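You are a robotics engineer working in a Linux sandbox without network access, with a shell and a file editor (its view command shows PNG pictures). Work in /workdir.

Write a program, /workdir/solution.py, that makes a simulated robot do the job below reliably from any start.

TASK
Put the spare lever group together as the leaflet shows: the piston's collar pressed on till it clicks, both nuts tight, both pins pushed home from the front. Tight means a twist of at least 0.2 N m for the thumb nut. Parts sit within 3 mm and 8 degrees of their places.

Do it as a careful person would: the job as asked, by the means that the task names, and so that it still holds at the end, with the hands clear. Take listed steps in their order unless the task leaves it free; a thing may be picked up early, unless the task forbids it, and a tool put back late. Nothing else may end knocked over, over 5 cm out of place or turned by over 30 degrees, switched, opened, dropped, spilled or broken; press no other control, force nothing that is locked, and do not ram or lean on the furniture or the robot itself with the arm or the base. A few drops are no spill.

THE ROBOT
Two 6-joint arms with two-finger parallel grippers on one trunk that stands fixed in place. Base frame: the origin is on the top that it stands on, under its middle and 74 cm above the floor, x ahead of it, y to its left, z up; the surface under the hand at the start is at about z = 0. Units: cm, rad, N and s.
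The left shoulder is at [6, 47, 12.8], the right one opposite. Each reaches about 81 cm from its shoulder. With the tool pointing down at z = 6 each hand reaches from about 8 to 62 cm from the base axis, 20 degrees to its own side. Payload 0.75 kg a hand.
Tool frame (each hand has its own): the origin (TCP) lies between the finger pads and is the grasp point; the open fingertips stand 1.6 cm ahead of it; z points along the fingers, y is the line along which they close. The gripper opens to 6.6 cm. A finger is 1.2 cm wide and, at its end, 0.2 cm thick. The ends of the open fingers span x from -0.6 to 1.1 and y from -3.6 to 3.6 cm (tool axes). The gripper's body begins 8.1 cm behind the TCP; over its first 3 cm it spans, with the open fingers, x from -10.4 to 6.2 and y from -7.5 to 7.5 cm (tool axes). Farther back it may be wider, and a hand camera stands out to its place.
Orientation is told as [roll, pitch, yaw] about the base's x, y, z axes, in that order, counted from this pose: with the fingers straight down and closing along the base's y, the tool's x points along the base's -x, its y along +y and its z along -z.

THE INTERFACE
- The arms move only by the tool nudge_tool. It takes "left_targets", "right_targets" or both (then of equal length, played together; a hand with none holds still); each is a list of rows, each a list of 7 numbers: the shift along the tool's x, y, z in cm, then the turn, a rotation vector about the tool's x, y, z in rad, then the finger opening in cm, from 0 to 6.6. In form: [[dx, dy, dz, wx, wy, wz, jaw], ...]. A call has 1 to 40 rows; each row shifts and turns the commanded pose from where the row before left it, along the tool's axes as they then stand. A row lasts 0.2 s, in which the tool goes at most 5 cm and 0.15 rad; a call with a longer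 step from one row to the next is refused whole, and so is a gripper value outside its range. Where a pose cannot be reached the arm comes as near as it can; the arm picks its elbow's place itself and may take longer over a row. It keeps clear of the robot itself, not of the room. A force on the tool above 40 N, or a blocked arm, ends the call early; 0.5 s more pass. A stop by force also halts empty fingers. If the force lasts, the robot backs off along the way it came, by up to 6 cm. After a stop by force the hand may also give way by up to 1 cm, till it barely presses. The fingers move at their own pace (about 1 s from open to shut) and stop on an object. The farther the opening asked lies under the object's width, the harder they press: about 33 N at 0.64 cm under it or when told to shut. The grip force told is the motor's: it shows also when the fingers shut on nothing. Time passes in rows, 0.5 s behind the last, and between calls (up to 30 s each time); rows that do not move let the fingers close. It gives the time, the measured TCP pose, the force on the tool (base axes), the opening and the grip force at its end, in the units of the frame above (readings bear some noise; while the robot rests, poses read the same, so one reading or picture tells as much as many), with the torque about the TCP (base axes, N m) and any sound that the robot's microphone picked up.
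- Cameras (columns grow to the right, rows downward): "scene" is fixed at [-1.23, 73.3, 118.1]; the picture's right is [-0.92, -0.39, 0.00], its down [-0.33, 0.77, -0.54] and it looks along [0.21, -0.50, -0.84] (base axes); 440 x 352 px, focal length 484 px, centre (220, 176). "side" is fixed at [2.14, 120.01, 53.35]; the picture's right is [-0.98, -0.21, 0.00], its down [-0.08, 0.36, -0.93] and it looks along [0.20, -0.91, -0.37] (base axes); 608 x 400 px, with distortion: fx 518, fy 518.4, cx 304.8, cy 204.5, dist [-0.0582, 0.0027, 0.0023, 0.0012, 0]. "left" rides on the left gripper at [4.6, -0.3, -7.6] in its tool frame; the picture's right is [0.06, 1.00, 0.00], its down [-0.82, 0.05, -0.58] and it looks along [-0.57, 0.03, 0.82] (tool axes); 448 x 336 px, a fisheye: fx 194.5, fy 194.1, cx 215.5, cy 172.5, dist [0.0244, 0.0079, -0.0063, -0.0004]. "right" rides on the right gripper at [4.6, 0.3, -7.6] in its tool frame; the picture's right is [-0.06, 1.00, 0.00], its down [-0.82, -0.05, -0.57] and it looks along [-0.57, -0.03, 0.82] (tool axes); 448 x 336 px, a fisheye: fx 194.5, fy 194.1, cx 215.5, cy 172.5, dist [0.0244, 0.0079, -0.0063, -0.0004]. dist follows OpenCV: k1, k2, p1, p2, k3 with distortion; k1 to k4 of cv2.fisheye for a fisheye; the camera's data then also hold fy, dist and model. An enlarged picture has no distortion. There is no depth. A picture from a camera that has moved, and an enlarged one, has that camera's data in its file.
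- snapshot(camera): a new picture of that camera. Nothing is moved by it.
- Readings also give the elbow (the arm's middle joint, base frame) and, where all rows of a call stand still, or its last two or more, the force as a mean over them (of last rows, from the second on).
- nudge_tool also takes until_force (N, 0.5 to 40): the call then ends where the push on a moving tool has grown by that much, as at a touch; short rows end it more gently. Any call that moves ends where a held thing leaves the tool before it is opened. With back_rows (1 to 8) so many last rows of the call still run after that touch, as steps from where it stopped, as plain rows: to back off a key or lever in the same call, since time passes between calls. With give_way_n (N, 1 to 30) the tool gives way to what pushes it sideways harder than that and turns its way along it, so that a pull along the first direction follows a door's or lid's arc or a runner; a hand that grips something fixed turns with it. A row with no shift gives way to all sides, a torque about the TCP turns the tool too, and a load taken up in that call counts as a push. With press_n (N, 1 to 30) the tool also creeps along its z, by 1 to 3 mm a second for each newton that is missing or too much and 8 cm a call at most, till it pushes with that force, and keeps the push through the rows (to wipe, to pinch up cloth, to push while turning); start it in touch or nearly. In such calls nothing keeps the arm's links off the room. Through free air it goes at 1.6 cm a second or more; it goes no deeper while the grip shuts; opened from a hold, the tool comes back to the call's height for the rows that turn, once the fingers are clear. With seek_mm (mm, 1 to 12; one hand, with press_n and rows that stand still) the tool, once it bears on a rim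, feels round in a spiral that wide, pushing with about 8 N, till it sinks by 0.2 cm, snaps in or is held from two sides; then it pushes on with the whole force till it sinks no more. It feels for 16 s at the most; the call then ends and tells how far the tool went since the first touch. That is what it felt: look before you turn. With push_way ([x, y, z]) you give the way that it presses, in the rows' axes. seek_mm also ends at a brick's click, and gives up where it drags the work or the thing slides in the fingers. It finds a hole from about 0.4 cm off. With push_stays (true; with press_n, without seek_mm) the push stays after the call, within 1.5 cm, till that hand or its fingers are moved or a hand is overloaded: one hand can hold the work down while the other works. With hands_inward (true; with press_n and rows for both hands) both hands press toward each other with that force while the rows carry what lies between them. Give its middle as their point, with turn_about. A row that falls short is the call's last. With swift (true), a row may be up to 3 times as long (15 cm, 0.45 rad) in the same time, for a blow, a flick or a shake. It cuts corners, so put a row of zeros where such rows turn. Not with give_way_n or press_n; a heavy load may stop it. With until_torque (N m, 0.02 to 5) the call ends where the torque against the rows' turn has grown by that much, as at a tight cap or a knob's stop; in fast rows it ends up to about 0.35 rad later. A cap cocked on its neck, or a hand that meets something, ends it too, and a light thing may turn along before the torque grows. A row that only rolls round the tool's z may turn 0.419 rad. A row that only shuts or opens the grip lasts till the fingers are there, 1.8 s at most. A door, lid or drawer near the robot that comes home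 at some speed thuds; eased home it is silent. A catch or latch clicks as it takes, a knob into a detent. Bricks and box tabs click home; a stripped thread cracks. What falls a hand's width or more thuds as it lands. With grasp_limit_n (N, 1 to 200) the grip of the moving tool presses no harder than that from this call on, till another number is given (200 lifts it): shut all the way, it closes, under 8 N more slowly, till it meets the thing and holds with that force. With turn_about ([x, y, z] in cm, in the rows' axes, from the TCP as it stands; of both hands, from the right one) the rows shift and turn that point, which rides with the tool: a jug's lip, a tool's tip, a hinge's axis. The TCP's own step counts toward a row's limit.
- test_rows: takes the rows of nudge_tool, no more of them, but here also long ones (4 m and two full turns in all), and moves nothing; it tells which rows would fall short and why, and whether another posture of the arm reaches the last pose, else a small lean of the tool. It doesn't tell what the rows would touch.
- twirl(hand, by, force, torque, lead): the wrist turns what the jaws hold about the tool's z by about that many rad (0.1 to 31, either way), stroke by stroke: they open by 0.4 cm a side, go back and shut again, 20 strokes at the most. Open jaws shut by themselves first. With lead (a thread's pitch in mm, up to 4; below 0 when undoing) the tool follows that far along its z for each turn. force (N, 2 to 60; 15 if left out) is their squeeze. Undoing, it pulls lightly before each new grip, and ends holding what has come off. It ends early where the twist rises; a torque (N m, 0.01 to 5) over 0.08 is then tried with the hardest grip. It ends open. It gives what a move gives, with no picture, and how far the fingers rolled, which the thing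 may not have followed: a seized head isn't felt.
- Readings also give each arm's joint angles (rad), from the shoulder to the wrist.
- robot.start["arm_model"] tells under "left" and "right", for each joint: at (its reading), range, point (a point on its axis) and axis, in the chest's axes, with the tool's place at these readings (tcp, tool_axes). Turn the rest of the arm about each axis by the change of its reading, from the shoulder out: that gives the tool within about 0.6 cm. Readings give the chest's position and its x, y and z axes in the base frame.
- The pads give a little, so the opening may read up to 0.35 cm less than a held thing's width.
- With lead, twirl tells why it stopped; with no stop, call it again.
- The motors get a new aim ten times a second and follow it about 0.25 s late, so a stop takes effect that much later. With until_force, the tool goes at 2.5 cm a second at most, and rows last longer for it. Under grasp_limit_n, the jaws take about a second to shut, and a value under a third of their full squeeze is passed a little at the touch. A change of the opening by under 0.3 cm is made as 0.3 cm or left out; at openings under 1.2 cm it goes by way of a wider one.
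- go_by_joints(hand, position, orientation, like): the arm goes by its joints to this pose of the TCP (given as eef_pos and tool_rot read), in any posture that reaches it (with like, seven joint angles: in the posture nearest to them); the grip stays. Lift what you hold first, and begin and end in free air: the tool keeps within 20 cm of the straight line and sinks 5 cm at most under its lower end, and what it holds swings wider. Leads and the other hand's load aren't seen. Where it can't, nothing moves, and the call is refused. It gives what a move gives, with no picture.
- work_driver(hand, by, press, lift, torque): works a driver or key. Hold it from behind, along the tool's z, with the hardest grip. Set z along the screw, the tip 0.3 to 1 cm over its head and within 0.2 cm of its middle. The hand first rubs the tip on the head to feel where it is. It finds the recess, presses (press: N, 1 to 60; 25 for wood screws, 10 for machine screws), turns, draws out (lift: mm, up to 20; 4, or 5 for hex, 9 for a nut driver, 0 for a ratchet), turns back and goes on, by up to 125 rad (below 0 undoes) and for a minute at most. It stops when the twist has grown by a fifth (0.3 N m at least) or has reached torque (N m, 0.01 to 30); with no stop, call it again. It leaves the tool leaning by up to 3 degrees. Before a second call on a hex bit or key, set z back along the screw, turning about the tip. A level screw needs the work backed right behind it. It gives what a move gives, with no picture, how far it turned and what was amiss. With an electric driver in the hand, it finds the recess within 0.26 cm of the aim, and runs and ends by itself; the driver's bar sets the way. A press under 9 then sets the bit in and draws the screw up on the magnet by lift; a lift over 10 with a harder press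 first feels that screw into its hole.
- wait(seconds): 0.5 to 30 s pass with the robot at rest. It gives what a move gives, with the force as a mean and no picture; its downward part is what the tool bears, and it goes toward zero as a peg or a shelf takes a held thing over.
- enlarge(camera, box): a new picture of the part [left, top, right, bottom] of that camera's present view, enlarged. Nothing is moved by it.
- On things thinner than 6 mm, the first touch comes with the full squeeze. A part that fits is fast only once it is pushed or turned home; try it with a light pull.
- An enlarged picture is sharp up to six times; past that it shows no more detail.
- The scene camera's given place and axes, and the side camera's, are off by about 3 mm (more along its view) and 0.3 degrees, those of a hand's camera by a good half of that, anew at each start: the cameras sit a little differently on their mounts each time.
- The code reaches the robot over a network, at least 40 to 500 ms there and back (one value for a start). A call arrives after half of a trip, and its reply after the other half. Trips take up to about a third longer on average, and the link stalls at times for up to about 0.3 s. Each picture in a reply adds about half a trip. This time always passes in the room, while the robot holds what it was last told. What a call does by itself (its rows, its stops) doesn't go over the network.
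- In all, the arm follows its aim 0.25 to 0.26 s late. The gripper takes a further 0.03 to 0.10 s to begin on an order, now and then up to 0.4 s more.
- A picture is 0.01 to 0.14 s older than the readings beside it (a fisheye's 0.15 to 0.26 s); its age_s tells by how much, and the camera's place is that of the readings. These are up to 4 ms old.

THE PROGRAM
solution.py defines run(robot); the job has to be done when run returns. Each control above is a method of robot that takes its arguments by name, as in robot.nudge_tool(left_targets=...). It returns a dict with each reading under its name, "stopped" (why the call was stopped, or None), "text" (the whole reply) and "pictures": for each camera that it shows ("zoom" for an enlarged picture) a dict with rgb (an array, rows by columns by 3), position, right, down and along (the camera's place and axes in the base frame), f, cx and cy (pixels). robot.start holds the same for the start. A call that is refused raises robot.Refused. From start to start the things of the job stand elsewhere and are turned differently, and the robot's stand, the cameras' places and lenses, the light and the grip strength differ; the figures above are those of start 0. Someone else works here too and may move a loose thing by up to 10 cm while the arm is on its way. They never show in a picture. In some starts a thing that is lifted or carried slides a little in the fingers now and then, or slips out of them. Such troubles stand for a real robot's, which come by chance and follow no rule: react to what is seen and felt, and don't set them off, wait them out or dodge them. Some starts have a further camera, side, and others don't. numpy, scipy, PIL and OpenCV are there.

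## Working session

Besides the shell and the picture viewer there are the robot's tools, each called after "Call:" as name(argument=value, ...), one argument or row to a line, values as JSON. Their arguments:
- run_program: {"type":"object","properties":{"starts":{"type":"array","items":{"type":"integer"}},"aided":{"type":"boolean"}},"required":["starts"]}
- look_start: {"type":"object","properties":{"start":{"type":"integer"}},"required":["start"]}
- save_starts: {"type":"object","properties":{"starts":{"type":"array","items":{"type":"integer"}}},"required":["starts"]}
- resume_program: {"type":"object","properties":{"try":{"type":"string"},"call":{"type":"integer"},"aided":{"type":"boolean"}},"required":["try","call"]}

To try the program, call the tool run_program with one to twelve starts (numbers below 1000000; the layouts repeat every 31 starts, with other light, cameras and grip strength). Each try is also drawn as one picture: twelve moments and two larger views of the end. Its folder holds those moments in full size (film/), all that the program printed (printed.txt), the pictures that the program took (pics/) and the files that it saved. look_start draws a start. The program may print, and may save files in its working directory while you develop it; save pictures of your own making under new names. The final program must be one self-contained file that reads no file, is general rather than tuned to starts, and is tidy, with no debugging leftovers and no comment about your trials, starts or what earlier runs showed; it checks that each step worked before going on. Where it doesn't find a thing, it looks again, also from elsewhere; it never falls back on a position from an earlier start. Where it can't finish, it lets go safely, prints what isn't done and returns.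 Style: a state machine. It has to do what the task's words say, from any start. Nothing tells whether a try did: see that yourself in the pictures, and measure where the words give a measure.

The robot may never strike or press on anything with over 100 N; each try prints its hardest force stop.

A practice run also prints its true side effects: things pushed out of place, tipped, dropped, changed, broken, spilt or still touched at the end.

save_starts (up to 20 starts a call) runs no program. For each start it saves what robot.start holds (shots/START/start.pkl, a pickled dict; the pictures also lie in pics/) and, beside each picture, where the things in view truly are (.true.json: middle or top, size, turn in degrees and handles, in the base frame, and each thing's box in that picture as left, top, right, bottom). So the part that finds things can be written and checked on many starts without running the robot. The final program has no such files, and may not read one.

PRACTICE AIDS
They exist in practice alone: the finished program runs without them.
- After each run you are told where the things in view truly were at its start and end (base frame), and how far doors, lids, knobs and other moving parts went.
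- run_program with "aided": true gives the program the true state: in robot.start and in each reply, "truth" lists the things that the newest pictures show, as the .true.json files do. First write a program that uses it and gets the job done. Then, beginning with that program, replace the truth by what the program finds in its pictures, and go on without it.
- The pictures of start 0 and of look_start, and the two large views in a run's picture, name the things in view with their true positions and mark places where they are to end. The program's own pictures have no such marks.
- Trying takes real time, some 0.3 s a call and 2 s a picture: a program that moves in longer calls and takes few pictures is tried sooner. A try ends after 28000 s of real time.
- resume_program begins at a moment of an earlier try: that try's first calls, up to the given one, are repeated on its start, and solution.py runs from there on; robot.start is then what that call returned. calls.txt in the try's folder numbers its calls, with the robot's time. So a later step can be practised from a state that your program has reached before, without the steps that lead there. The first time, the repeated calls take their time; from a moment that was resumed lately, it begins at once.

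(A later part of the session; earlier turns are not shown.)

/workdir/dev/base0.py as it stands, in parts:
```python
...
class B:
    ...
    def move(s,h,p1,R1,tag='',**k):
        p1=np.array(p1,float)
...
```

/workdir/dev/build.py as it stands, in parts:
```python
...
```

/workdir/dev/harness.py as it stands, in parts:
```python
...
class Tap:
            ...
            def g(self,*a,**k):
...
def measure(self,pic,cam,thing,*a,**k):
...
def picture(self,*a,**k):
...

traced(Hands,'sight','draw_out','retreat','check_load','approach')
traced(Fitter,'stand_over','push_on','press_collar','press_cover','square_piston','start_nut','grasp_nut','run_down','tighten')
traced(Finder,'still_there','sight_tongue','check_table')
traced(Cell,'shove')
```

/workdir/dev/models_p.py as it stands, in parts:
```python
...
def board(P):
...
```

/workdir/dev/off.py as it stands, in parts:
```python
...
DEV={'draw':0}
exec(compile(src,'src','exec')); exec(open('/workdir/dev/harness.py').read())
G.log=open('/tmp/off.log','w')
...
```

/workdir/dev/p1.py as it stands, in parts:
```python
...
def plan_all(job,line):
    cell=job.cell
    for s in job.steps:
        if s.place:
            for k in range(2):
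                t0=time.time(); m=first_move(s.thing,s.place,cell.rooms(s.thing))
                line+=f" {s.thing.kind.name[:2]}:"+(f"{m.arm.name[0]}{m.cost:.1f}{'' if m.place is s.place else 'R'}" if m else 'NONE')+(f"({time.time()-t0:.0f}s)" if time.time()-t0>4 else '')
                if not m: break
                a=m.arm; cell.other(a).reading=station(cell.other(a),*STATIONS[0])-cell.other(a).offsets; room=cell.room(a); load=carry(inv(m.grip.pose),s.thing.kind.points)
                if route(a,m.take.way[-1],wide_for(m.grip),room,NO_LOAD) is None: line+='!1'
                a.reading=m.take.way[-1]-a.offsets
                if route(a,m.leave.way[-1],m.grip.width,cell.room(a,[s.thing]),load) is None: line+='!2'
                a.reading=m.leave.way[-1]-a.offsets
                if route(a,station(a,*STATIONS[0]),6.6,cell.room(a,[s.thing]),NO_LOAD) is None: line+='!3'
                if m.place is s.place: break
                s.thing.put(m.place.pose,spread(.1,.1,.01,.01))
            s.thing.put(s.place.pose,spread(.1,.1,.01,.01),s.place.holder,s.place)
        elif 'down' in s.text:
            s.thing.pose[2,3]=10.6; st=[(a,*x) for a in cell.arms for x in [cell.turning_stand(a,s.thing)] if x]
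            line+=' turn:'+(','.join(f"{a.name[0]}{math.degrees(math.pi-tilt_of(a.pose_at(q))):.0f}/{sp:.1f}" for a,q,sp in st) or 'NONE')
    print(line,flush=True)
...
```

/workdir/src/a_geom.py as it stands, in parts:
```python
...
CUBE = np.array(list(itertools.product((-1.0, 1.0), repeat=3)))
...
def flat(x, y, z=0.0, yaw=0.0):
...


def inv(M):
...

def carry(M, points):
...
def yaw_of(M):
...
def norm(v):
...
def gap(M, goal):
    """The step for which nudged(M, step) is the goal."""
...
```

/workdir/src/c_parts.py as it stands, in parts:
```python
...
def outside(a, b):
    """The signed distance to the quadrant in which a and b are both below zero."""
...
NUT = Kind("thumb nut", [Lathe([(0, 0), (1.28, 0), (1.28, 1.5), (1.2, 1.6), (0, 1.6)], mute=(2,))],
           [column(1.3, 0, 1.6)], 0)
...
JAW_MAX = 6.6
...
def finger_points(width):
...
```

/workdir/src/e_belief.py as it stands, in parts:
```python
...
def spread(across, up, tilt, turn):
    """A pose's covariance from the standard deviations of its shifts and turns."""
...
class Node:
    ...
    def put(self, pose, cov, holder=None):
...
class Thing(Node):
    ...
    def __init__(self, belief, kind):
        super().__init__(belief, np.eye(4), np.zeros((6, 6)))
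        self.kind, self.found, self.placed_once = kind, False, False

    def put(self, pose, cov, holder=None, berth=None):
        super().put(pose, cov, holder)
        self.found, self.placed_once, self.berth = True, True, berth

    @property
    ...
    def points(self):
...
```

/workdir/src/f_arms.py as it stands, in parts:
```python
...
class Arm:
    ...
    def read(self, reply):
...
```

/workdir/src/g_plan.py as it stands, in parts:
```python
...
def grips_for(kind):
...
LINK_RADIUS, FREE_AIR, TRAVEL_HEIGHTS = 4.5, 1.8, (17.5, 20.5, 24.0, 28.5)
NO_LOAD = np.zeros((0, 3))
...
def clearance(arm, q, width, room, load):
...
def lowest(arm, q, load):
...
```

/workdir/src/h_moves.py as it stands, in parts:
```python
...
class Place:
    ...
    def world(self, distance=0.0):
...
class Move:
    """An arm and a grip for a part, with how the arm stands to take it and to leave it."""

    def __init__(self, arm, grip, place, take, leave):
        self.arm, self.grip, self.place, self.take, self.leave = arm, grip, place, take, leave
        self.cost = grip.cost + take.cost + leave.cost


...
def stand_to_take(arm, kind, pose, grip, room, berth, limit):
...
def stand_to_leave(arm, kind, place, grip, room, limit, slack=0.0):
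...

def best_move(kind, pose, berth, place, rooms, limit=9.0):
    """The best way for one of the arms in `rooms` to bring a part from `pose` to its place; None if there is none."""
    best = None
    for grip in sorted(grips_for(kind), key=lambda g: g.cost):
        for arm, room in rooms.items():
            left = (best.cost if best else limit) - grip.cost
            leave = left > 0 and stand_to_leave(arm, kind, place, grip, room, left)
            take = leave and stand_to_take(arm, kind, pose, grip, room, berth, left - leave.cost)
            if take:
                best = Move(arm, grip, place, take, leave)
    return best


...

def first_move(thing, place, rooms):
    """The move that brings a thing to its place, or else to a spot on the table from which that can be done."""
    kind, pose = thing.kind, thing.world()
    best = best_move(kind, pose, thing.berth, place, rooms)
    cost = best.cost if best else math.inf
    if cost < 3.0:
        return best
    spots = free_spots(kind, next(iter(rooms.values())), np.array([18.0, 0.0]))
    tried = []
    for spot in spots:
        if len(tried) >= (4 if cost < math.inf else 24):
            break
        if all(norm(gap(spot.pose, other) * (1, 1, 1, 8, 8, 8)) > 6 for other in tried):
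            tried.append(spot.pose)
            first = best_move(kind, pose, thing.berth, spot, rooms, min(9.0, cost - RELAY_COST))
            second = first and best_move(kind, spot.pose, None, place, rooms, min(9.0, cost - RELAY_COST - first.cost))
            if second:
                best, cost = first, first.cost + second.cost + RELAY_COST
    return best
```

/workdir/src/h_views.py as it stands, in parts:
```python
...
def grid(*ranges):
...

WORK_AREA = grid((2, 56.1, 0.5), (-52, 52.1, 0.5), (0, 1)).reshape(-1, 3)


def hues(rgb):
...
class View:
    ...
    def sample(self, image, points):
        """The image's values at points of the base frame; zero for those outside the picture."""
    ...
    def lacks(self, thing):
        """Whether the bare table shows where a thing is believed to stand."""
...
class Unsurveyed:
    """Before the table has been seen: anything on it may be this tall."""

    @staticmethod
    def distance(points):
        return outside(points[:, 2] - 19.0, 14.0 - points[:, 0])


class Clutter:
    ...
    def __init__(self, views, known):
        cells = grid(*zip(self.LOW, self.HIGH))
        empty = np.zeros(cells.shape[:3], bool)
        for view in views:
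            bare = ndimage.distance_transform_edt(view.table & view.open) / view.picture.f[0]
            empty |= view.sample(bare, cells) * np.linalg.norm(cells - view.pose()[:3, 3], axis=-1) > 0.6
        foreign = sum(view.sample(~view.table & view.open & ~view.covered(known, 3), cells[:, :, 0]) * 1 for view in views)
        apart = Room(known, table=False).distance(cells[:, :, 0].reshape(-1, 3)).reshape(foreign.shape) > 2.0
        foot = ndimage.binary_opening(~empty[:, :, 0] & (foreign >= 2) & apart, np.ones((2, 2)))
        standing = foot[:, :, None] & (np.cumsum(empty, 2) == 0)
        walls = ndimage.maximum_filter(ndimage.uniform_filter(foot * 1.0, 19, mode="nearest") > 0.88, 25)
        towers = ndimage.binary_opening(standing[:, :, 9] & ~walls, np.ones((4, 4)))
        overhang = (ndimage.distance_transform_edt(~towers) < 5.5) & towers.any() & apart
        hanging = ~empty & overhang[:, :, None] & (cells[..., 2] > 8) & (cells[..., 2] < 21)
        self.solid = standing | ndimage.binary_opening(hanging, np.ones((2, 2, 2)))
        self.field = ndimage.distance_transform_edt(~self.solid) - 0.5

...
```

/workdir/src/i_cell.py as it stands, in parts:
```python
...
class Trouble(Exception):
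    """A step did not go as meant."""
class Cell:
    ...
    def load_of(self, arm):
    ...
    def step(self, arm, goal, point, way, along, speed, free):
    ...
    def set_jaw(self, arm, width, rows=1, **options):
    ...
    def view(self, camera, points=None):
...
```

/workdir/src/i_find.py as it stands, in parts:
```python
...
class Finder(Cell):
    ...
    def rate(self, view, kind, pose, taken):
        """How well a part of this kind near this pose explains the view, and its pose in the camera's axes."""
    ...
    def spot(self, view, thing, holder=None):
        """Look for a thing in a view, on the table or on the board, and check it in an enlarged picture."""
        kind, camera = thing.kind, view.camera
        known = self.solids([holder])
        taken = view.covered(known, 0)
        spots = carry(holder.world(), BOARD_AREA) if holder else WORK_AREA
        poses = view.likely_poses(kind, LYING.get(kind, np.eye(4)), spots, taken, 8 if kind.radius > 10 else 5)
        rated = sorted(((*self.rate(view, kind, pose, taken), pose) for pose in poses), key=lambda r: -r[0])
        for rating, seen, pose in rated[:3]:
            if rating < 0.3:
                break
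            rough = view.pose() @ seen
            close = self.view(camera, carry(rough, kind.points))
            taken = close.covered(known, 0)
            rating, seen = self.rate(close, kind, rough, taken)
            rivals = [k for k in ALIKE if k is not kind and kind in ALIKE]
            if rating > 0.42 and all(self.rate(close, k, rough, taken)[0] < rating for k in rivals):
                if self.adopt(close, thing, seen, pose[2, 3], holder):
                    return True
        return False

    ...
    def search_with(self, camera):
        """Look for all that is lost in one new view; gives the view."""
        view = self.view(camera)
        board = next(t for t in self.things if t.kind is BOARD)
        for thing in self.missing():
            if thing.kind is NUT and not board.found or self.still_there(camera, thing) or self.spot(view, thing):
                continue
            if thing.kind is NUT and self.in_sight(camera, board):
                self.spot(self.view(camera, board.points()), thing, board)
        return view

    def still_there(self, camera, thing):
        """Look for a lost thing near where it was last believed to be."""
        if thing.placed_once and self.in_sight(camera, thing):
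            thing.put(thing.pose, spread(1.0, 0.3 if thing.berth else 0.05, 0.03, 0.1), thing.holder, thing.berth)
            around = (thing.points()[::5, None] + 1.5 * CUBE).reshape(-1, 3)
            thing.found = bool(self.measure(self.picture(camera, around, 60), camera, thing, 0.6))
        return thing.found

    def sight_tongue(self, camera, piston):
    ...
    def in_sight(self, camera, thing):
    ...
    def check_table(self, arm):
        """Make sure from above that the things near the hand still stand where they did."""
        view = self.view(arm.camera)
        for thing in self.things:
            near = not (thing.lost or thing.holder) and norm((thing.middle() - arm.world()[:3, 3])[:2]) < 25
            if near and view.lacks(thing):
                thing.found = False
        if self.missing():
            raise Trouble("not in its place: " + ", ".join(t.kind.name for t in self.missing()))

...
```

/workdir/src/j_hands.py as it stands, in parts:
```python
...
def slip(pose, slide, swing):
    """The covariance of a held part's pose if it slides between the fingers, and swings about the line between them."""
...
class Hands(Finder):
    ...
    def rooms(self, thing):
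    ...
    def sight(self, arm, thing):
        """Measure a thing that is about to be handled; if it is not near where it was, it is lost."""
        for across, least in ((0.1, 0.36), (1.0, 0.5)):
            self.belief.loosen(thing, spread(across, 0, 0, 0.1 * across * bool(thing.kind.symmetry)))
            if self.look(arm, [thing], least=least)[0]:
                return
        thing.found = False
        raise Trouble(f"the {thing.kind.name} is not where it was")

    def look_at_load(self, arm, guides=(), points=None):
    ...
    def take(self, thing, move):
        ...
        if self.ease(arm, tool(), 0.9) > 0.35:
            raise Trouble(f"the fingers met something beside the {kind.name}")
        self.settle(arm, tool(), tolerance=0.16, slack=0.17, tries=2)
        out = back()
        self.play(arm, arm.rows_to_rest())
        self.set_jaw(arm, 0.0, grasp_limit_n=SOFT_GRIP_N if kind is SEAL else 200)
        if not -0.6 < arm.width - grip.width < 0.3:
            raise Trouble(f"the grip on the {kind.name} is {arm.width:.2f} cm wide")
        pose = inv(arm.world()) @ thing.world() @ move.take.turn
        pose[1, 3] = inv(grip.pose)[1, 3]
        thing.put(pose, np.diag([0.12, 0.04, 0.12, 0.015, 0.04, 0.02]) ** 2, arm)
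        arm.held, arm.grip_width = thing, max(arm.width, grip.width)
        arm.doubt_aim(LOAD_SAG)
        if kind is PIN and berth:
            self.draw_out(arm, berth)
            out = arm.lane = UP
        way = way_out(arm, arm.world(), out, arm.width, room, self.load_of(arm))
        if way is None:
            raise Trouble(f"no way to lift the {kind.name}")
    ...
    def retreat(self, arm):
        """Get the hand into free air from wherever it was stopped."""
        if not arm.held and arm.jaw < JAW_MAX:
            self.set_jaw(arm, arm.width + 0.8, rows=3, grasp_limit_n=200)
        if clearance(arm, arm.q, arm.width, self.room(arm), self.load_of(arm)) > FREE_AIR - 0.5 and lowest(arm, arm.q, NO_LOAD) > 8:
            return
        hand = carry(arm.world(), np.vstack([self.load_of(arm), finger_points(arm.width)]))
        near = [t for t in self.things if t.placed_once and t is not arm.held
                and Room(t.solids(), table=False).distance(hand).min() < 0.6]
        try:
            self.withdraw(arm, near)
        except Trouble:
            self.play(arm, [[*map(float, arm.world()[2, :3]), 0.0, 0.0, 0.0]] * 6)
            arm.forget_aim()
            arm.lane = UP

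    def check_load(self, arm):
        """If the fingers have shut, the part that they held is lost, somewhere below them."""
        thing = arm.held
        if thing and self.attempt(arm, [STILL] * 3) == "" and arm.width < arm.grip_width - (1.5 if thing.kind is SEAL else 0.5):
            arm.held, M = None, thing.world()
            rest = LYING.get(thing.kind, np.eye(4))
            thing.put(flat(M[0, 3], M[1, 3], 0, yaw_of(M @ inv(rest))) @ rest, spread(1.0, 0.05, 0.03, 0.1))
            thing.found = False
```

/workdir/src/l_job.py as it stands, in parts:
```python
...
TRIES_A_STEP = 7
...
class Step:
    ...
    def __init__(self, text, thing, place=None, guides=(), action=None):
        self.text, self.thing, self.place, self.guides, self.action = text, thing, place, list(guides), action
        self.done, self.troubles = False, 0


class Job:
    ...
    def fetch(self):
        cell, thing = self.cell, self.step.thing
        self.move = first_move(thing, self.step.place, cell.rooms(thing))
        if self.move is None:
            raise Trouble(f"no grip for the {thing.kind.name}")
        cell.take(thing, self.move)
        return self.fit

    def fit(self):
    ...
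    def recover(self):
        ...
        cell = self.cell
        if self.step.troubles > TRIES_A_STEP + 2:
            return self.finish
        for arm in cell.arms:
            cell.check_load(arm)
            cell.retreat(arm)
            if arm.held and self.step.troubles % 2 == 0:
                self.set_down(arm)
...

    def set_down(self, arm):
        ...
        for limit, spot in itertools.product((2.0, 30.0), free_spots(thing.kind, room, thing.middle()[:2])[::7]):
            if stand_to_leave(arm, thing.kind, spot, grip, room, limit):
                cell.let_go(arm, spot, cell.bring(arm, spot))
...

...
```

```bash
cd /workdir && tail -1 /tmp/p_a.txt; cat > dev/ed.py <<'E'
def sub(f,a,b,n=1):
    f='/workdir/src/'+f if '/' not in f else f
    s=open(f).read(); assert s.count(a)>=1,(f,a); assert n==0 or s.count(a)==n,(f,a,s.count(a)); open(f,'w').write(s.replace(a,b))
E
python3 - <<'E'
exec(open('dev/ed.py').read())
F='i_find.py'
sub(F,'''            if rating > 0.42 and all(self.rate(close, k, rough, taken)[0] < rating for k in rivals):
''','''            in_view = close.sample(close.open, carry(rough, kind.points)).mean()
            if rating > 0.42 and in_view > 0.7 and all(self.rate(close, k, rough, taken)[0] < rating for k in rivals):
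''')
sub(F,'''            if thing.kind is NUT and not board.found or self.still_there(camera, thing) or self.spot(view, thing):
                continue
            if thing.kind is NUT and self.in_sight(camera, board):
''','''            if thing.kind is NUT and not board.found or self.seen_at_haunt(camera, thing) or self.spot(view, thing):
                continue
            if thing.kind is NUT and self.in_sight(camera, board):
''')
sub(F,'''    def still_there(self, camera, thing):
        """Look for a lost thing near where it was last believed to be."""
        if thing.placed_once and self.in_sight(camera, thing):
            thing.put(thing.pose, spread(1.0, 0.3 if thing.berth else 0.05, 0.03, 0.1), thing.holder, thing.berth)
            around = (thing.points()[::5, None] + 1.5 * CUBE).reshape(-1, 3)
            thing.found = bool(self.measure(self.picture(camera, around, 60), camera, thing, 0.6))
        return thing.found
''','''    def seen_at_haunt(self, camera, thing):
        """Look for a lost thing near the places where it is most likely to be."""
        for pose, holder, berth in thing.haunts:
            thing.put(pose, spread(1.0, 0.3 if holder else 0.05, 0.08 if holder else 0.03, 0.1), holder, berth)
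            around = (thing.points()[::5, None] + 1.5 * CUBE).reshape(-1, 3)
            if not thing.lost and self.in_sight(camera, thing):
                if self.measure(self.picture(camera, around, 60), camera, thing, 0.6):
                    return True
            thing.found = False
        return False
''')
sub(F,'''            if near and view.lacks(thing):
                thing.found = False
''','''            if near and view.lacks(thing):
                thing.lose()
''')
F='e_belief.py'
sub(F,'''        self.kind, self.found, self.placed_once = kind, False, False
''','''        self.kind, self.found, self.haunts, self.taken_from = kind, False, [], None
''')
sub(F,'''        self.found, self.placed_once, self.berth = True, True, berth
''','''        self.found, self.berth = True, berth

    def whereabouts(self):
        return self.pose, self.holder, self.berth

    def lose(self, haunts=None):
        """The thing has to be looked for, first at its `haunts` or else where it was."""
        self.found, self.haunts = False, haunts or [self.whereabouts()]
''')
F='j_hands.py'
sub(F,'''        thing.found = False
        raise Trouble(f"the {thing.kind.name} is not where it was")
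''','''        thing.lose()
        raise Trouble(f"the {thing.kind.name} is not where it was")
''')
sub(F,'''        pose = inv(arm.world()) @ thing.world() @ move.take.turn
''','''        pose, thing.taken_from = inv(arm.world()) @ thing.world() @ move.take.turn, thing.whereabouts()
''')
sub(F,"thing.put(pose, np.diag([0.12, 0.04, 0.12, 0.015, 0.04, 0.02]) ** 2, arm)","thing.put(pose, slip(pose, 0.1, 0.03) + spread(0.04, 0.04, 0.012, 0.015), arm)")
sub(F,'''        if not arm.held and arm.jaw < JAW_MAX:
            self.set_jaw(arm, arm.width + 0.8, rows=3, grasp_limit_n=200)
        if clearance(arm, arm.q, arm.width, self.room(arm), self.load_of(arm)) > FREE_AIR - 0.5 and lowest(arm, arm.q, NO_LOAD) > 8:
            return
        hand = carry(arm.world(), np.vstack([self.load_of(arm), finger_points(arm.width)]))
        near = [t for t in self.things if t.placed_once and t is not arm.held
''','''        free = clearance(arm, arm.q, arm.width, self.room(arm), self.load_of(arm)) > FREE_AIR - 0.5
        if free and lowest(arm, arm.q, NO_LOAD) > 8 and (arm.held or arm.jaw > 0):
            return
        if not arm.held and arm.jaw < JAW_MAX:
            self.set_jaw(arm, arm.width + 0.8, rows=3, grasp_limit_n=200)
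        hand = carry(arm.world(), np.vstack([self.load_of(arm), finger_points(arm.width)]))
        near = [t for t in self.things if (t.found or t.haunts) and t is not arm.held
''')
sub(F,'''    def check_load(self, arm):
        """If the fingers have shut, the part that they held is lost, somewhere below them."""
''','''    def check_load(self, arm, place):
        """If the fingers have shut, the part is lost: where it came from, in the `place` that it was for, or below them."""
''')
sub(F,'''            thing.put(flat(M[0, 3], M[1, 3], 0, yaw_of(M @ inv(rest))) @ rest, spread(1.0, 0.05, 0.03, 0.1))
            thing.found = False
''','''            below = flat(M[0, 3], M[1, 3], 0, yaw_of(M @ inv(rest))) @ rest
            thing.put(below, spread(1.0, 0.05, 0.03, 0.1))
            thing.lose([thing.taken_from, (place.pose, place.holder, place if place.holder else None), (below, None, None)])
''')
F='l_job.py'
sub(F,"cell.check_load(arm)","cell.check_load(arm, self.move and self.move.place)")
sub(F,"self.move = first_move(thing, self.step.place, cell.rooms(thing))","self.move = first_move(thing, self.step.place, cell.rooms(thing), self.step.shunned)")
sub(F,"self.done, self.troubles = False, 0","self.done, self.troubles, self.shunned = False, 0, []")
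sub(F,'''        cell.take(thing, self.move)
        return self.fit
''','''        cell.take(thing, self.move)
        return self.fit
''')
sub(F,'''        if self.step.troubles > TRIES_A_STEP + 2:
            return self.finish
''','''        if self.step.troubles > TRIES_A_STEP + 2:
            return self.finish
        if self.move and self.step.troubles > 1:
            self.step.shunned.append(self.move)
''')
sub(F,"if stand_to_leave(arm, thing.kind, spot, grip, room, limit):","if stand_to_leave(arm, thing.kind, spot, grip, room, limit):")
F='h_moves.py'
sub(F,'''def best_move(kind, pose, berth, place, rooms, limit=9.0):
    """The best way for one of the arms in `rooms` to bring a part from `pose` to its place; None if there is none."""
    best = None
    for grip in sorted(grips_for(kind), key=lambda g: g.cost):
        for arm, room in rooms.items():
            left = (best.cost if best else limit) - grip.cost
            leave = left > 0 and stand_to_leave(arm, kind, place, grip, room, left)
            take = leave and stand_to_take(arm, kind, pose, grip, room, berth, left - leave.cost)
            if take:
                best = Move(arm, grip, place, take, leave)
    return best
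''','''def best_move(kind, pose, berth, place, rooms, shunned, limit=9.0):
    """The best way for one of the arms in `rooms` to bring a part from `pose` to its place; None if there is none.

    Grips like those of the `shunned` moves cost more.
    """
    best = None
    for grip, (arm, room) in itertools.product(sorted(grips_for(kind), key=lambda g: g.cost), rooms.items()):
        cost = grip.cost + sum(move.arm is arm and norm(gap(move.grip.pose, grip.pose)[3:]) < 0.2 for move in shunned)
        left = (best.cost if best else limit) - cost
        leave = left > 0 and stand_to_leave(arm, kind, place, grip, room, left)
        take = leave and stand_to_take(arm, kind, pose, grip, room, berth, left - leave.cost)
        if take:
            best = Move(arm, grip, place, take, cost + take.cost + leave.cost)
    return best
''')
sub(F,'''    """An arm and a grip for a part, with how the arm stands to take it and to leave it."""

    def __init__(self, arm, grip, place, take, leave):
        self.arm, self.grip, self.place, self.take, self.leave = arm, grip, place, take, leave
        self.cost = grip.cost + take.cost + leave.cost
''','''    """An arm and a grip to bring a part to a place, with how the arm stands to take it."""

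    def __init__(self, arm, grip, place, take, cost):
        self.arm, self.grip, self.place, self.take, self.cost = arm, grip, place, take, cost
''')
sub(F,"def first_move(thing, place, rooms):","def first_move(thing, place, rooms, shunned):")
sub(F,"best_move(kind, pose, thing.berth, place, rooms)","best_move(kind, pose, thing.berth, place, rooms, shunned)")
sub(F,"spot, rooms, min(","spot, rooms, shunned, min(")
sub(F,"place, rooms, min(","place, rooms, shunned, min(")
sub('/workdir/dev/p1.py',"cell.rooms(s.thing))\n","cell.rooms(s.thing),[])\n")
sub('/workdir/dev/p1.py',"a=m.arm; ","a=m.arm; m.leave=stand_to_leave(a,s.thing.kind,m.place,m.grip,cell.rooms(s.thing)[a],30); ")
sub('/workdir/dev/harness.py',"'still_there'","'seen_at_haunt'")
sub('/workdir/dev/harness.py',"'sight','draw_out'","'sight','find_load','draw_out'")
E
grep -n "placed_once\|\.leave" src/*.py; cat dev/smoke.py | head -30; python3 dev/smoke.py | tail -5; python3 dev/p1.py 044_start17 0
```

```text
30 li:l0.0 pi:l0.1 se:l0.2 sp:l0.1 se:l0.1 co:l0.0 co:r0.1R(4s) co:l1.1 th:r2.6 turn:l0/1.7,r34/0.7 th:r0.0R th:l0.0 turn:l0/1.8 le:r0.2R le:l0.0 pi:r0.3R pi:l0.6 pi:r0.4R pi:l0.6
"""Runs solution.py against a robot that refuses its first call: catches errors in the wiring."""
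import runpy,pickle,os
os.makedirs('/tmp/smoke',exist_ok=True); os.chdir('/tmp/smoke')
class R:
    start=pickle.load(open('/workdir/shots/0/start.pkl','rb'))
    class Refused(Exception): pass
    def nudge_tool(s,**k): raise KeyError('first call reached')
try: runpy.run_path('/workdir/solution.py')['run'](R())
except KeyError as e: print(e)
    def nudge_tool(s,**k): raise KeyError('first call reached')
                           ^^^^^^^^^^^^^^^^^^^^^^^^^^^^^^^^^^^^
KeyError: 'first call reached'

calls 0 t 0 real 0 cpu 1
044_start17 li:l0.1!3 pi:l1.2 se:l0.4 sp:l0.5 se:l0.1!3 co:l0.1!3 co:r1.3 th:r0.4 turn:l0/1.8,r0/1.7 th:r0.3 turn:l0/1.8,r0/1.8 le:r0.5 pi:r0.3 pi:r0.6
0 li:l0.1 pi:l0.4 se:l0.1 sp:l0.4 se:l0.1 co:l0.1 co:r1.8 th:r0.1 turn:l0/1.8,r0/1.8 th:r0.6 turn:l0/1.8,r6/1.7 le:r0.8 pi:r0.5 pi:r1.0
```

```bash
cd /workdir && cat dev/cl.py; python3 dev/cl.py 044_start17 044_start12 044_start8 044_start4
```

```text
exec(open('/workdir/dev/off.py').read())
def clutter_image(cell):
    cl=cell.clutter
    h=(cl.solid*(np.arange(cl.solid.shape[2])+1)).max(2); low=np.where(cl.solid.any(2),cl.solid.argmax(2),0)
    im=cv2.applyColorMap((h*8.5).astype(np.uint8),cv2.COLORMAP_JET); im[h==0]=255; im[(low>2)&(np.indices(h.shape).sum(0)%2==0)]=0
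    im=cv2.resize(im,None,fx=5,fy=5,interpolation=cv2.INTER_NEAREST)
    for t in cell.things:
        if t.found:
            for p in (t.points()[::3,:2]-cl.LOW[:2]+.5)*5: cv2.circle(im,(int(p[1]),int(p[0])),1,(90,90,90),-1)
    return im[::-1,::-1]
if __name__=='__main__':
    ims=[clutter_image(restore(f'/workdir/runs/{d}/ck_00.pkl',None).cell) for d in sys.argv[1:]]; ims+=[ims[0]*0]*(len(ims)%2)
    cv2.imwrite('/tmp/m.png',np.vstack([np.hstack(ims[i:i+2]) for i in range(0,len(ims),2)]))
```

View /tmp/m.png

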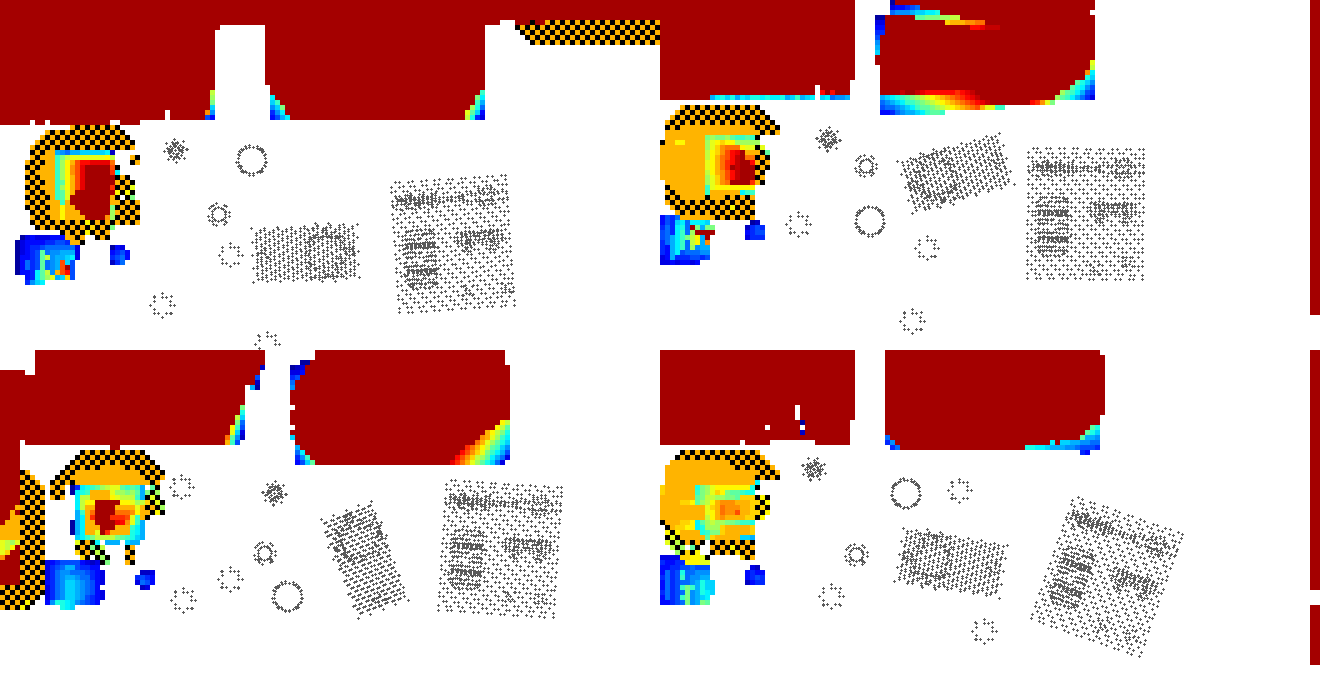

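```bash
cd /workdir && python3 - <<'E'
exec(open('dev/ed.py').read())
F='h_views.py'
sub(F,'''        hanging = ~empty & overhang[:, :, None] & (cells[..., 2] > 8) & (cells[..., 2] < 21)
        self.solid = standing | ndimage.binary_opening(hanging, np.ones((2, 2, 2)))
''','''        hanging = ndimage.binary_opening(~empty & overhang[:, :, None] & (cells[..., 2] > 8), np.ones((2, 2, 2)))
        self.solid = standing & walls[:, :, None] | (standing | hanging) & (cells[..., 2] <= TALLEST)
''')
sub(F,'''    """Before the table has been seen: anything on it may be this tall."""

    @staticmethod
    def distance(points):
        return outside(points[:, 2] - 19.0, 14.0 - points[:, 0])
''','''    """Before the table has been seen, something tall may stand anywhere on it."""

    @staticmethod
    def distance(points):
        return outside(points[:, 2] - TALLEST, 14.0 - points[:, 0])
''')
sub(F,'''WORK_AREA = grid((2, 56.1, 0.5), (-52, 52.1, 0.5), (0, 1)).reshape(-1, 3)
''','''WORK_AREA = grid((2, 56.1, 0.5), (-52, 52.1, 0.5), (0, 1)).reshape(-1, 3)
TALLEST = 19.5  # of the things on the table, but for boards and walls
''')
E
python3 dev/build.py x7.py tries=4 && python3 dev/smoke.py | tail -3
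```

```text
2647 lines
KeyError: 'first call reached'

calls 0 t 0 real 0 cpu 1
```

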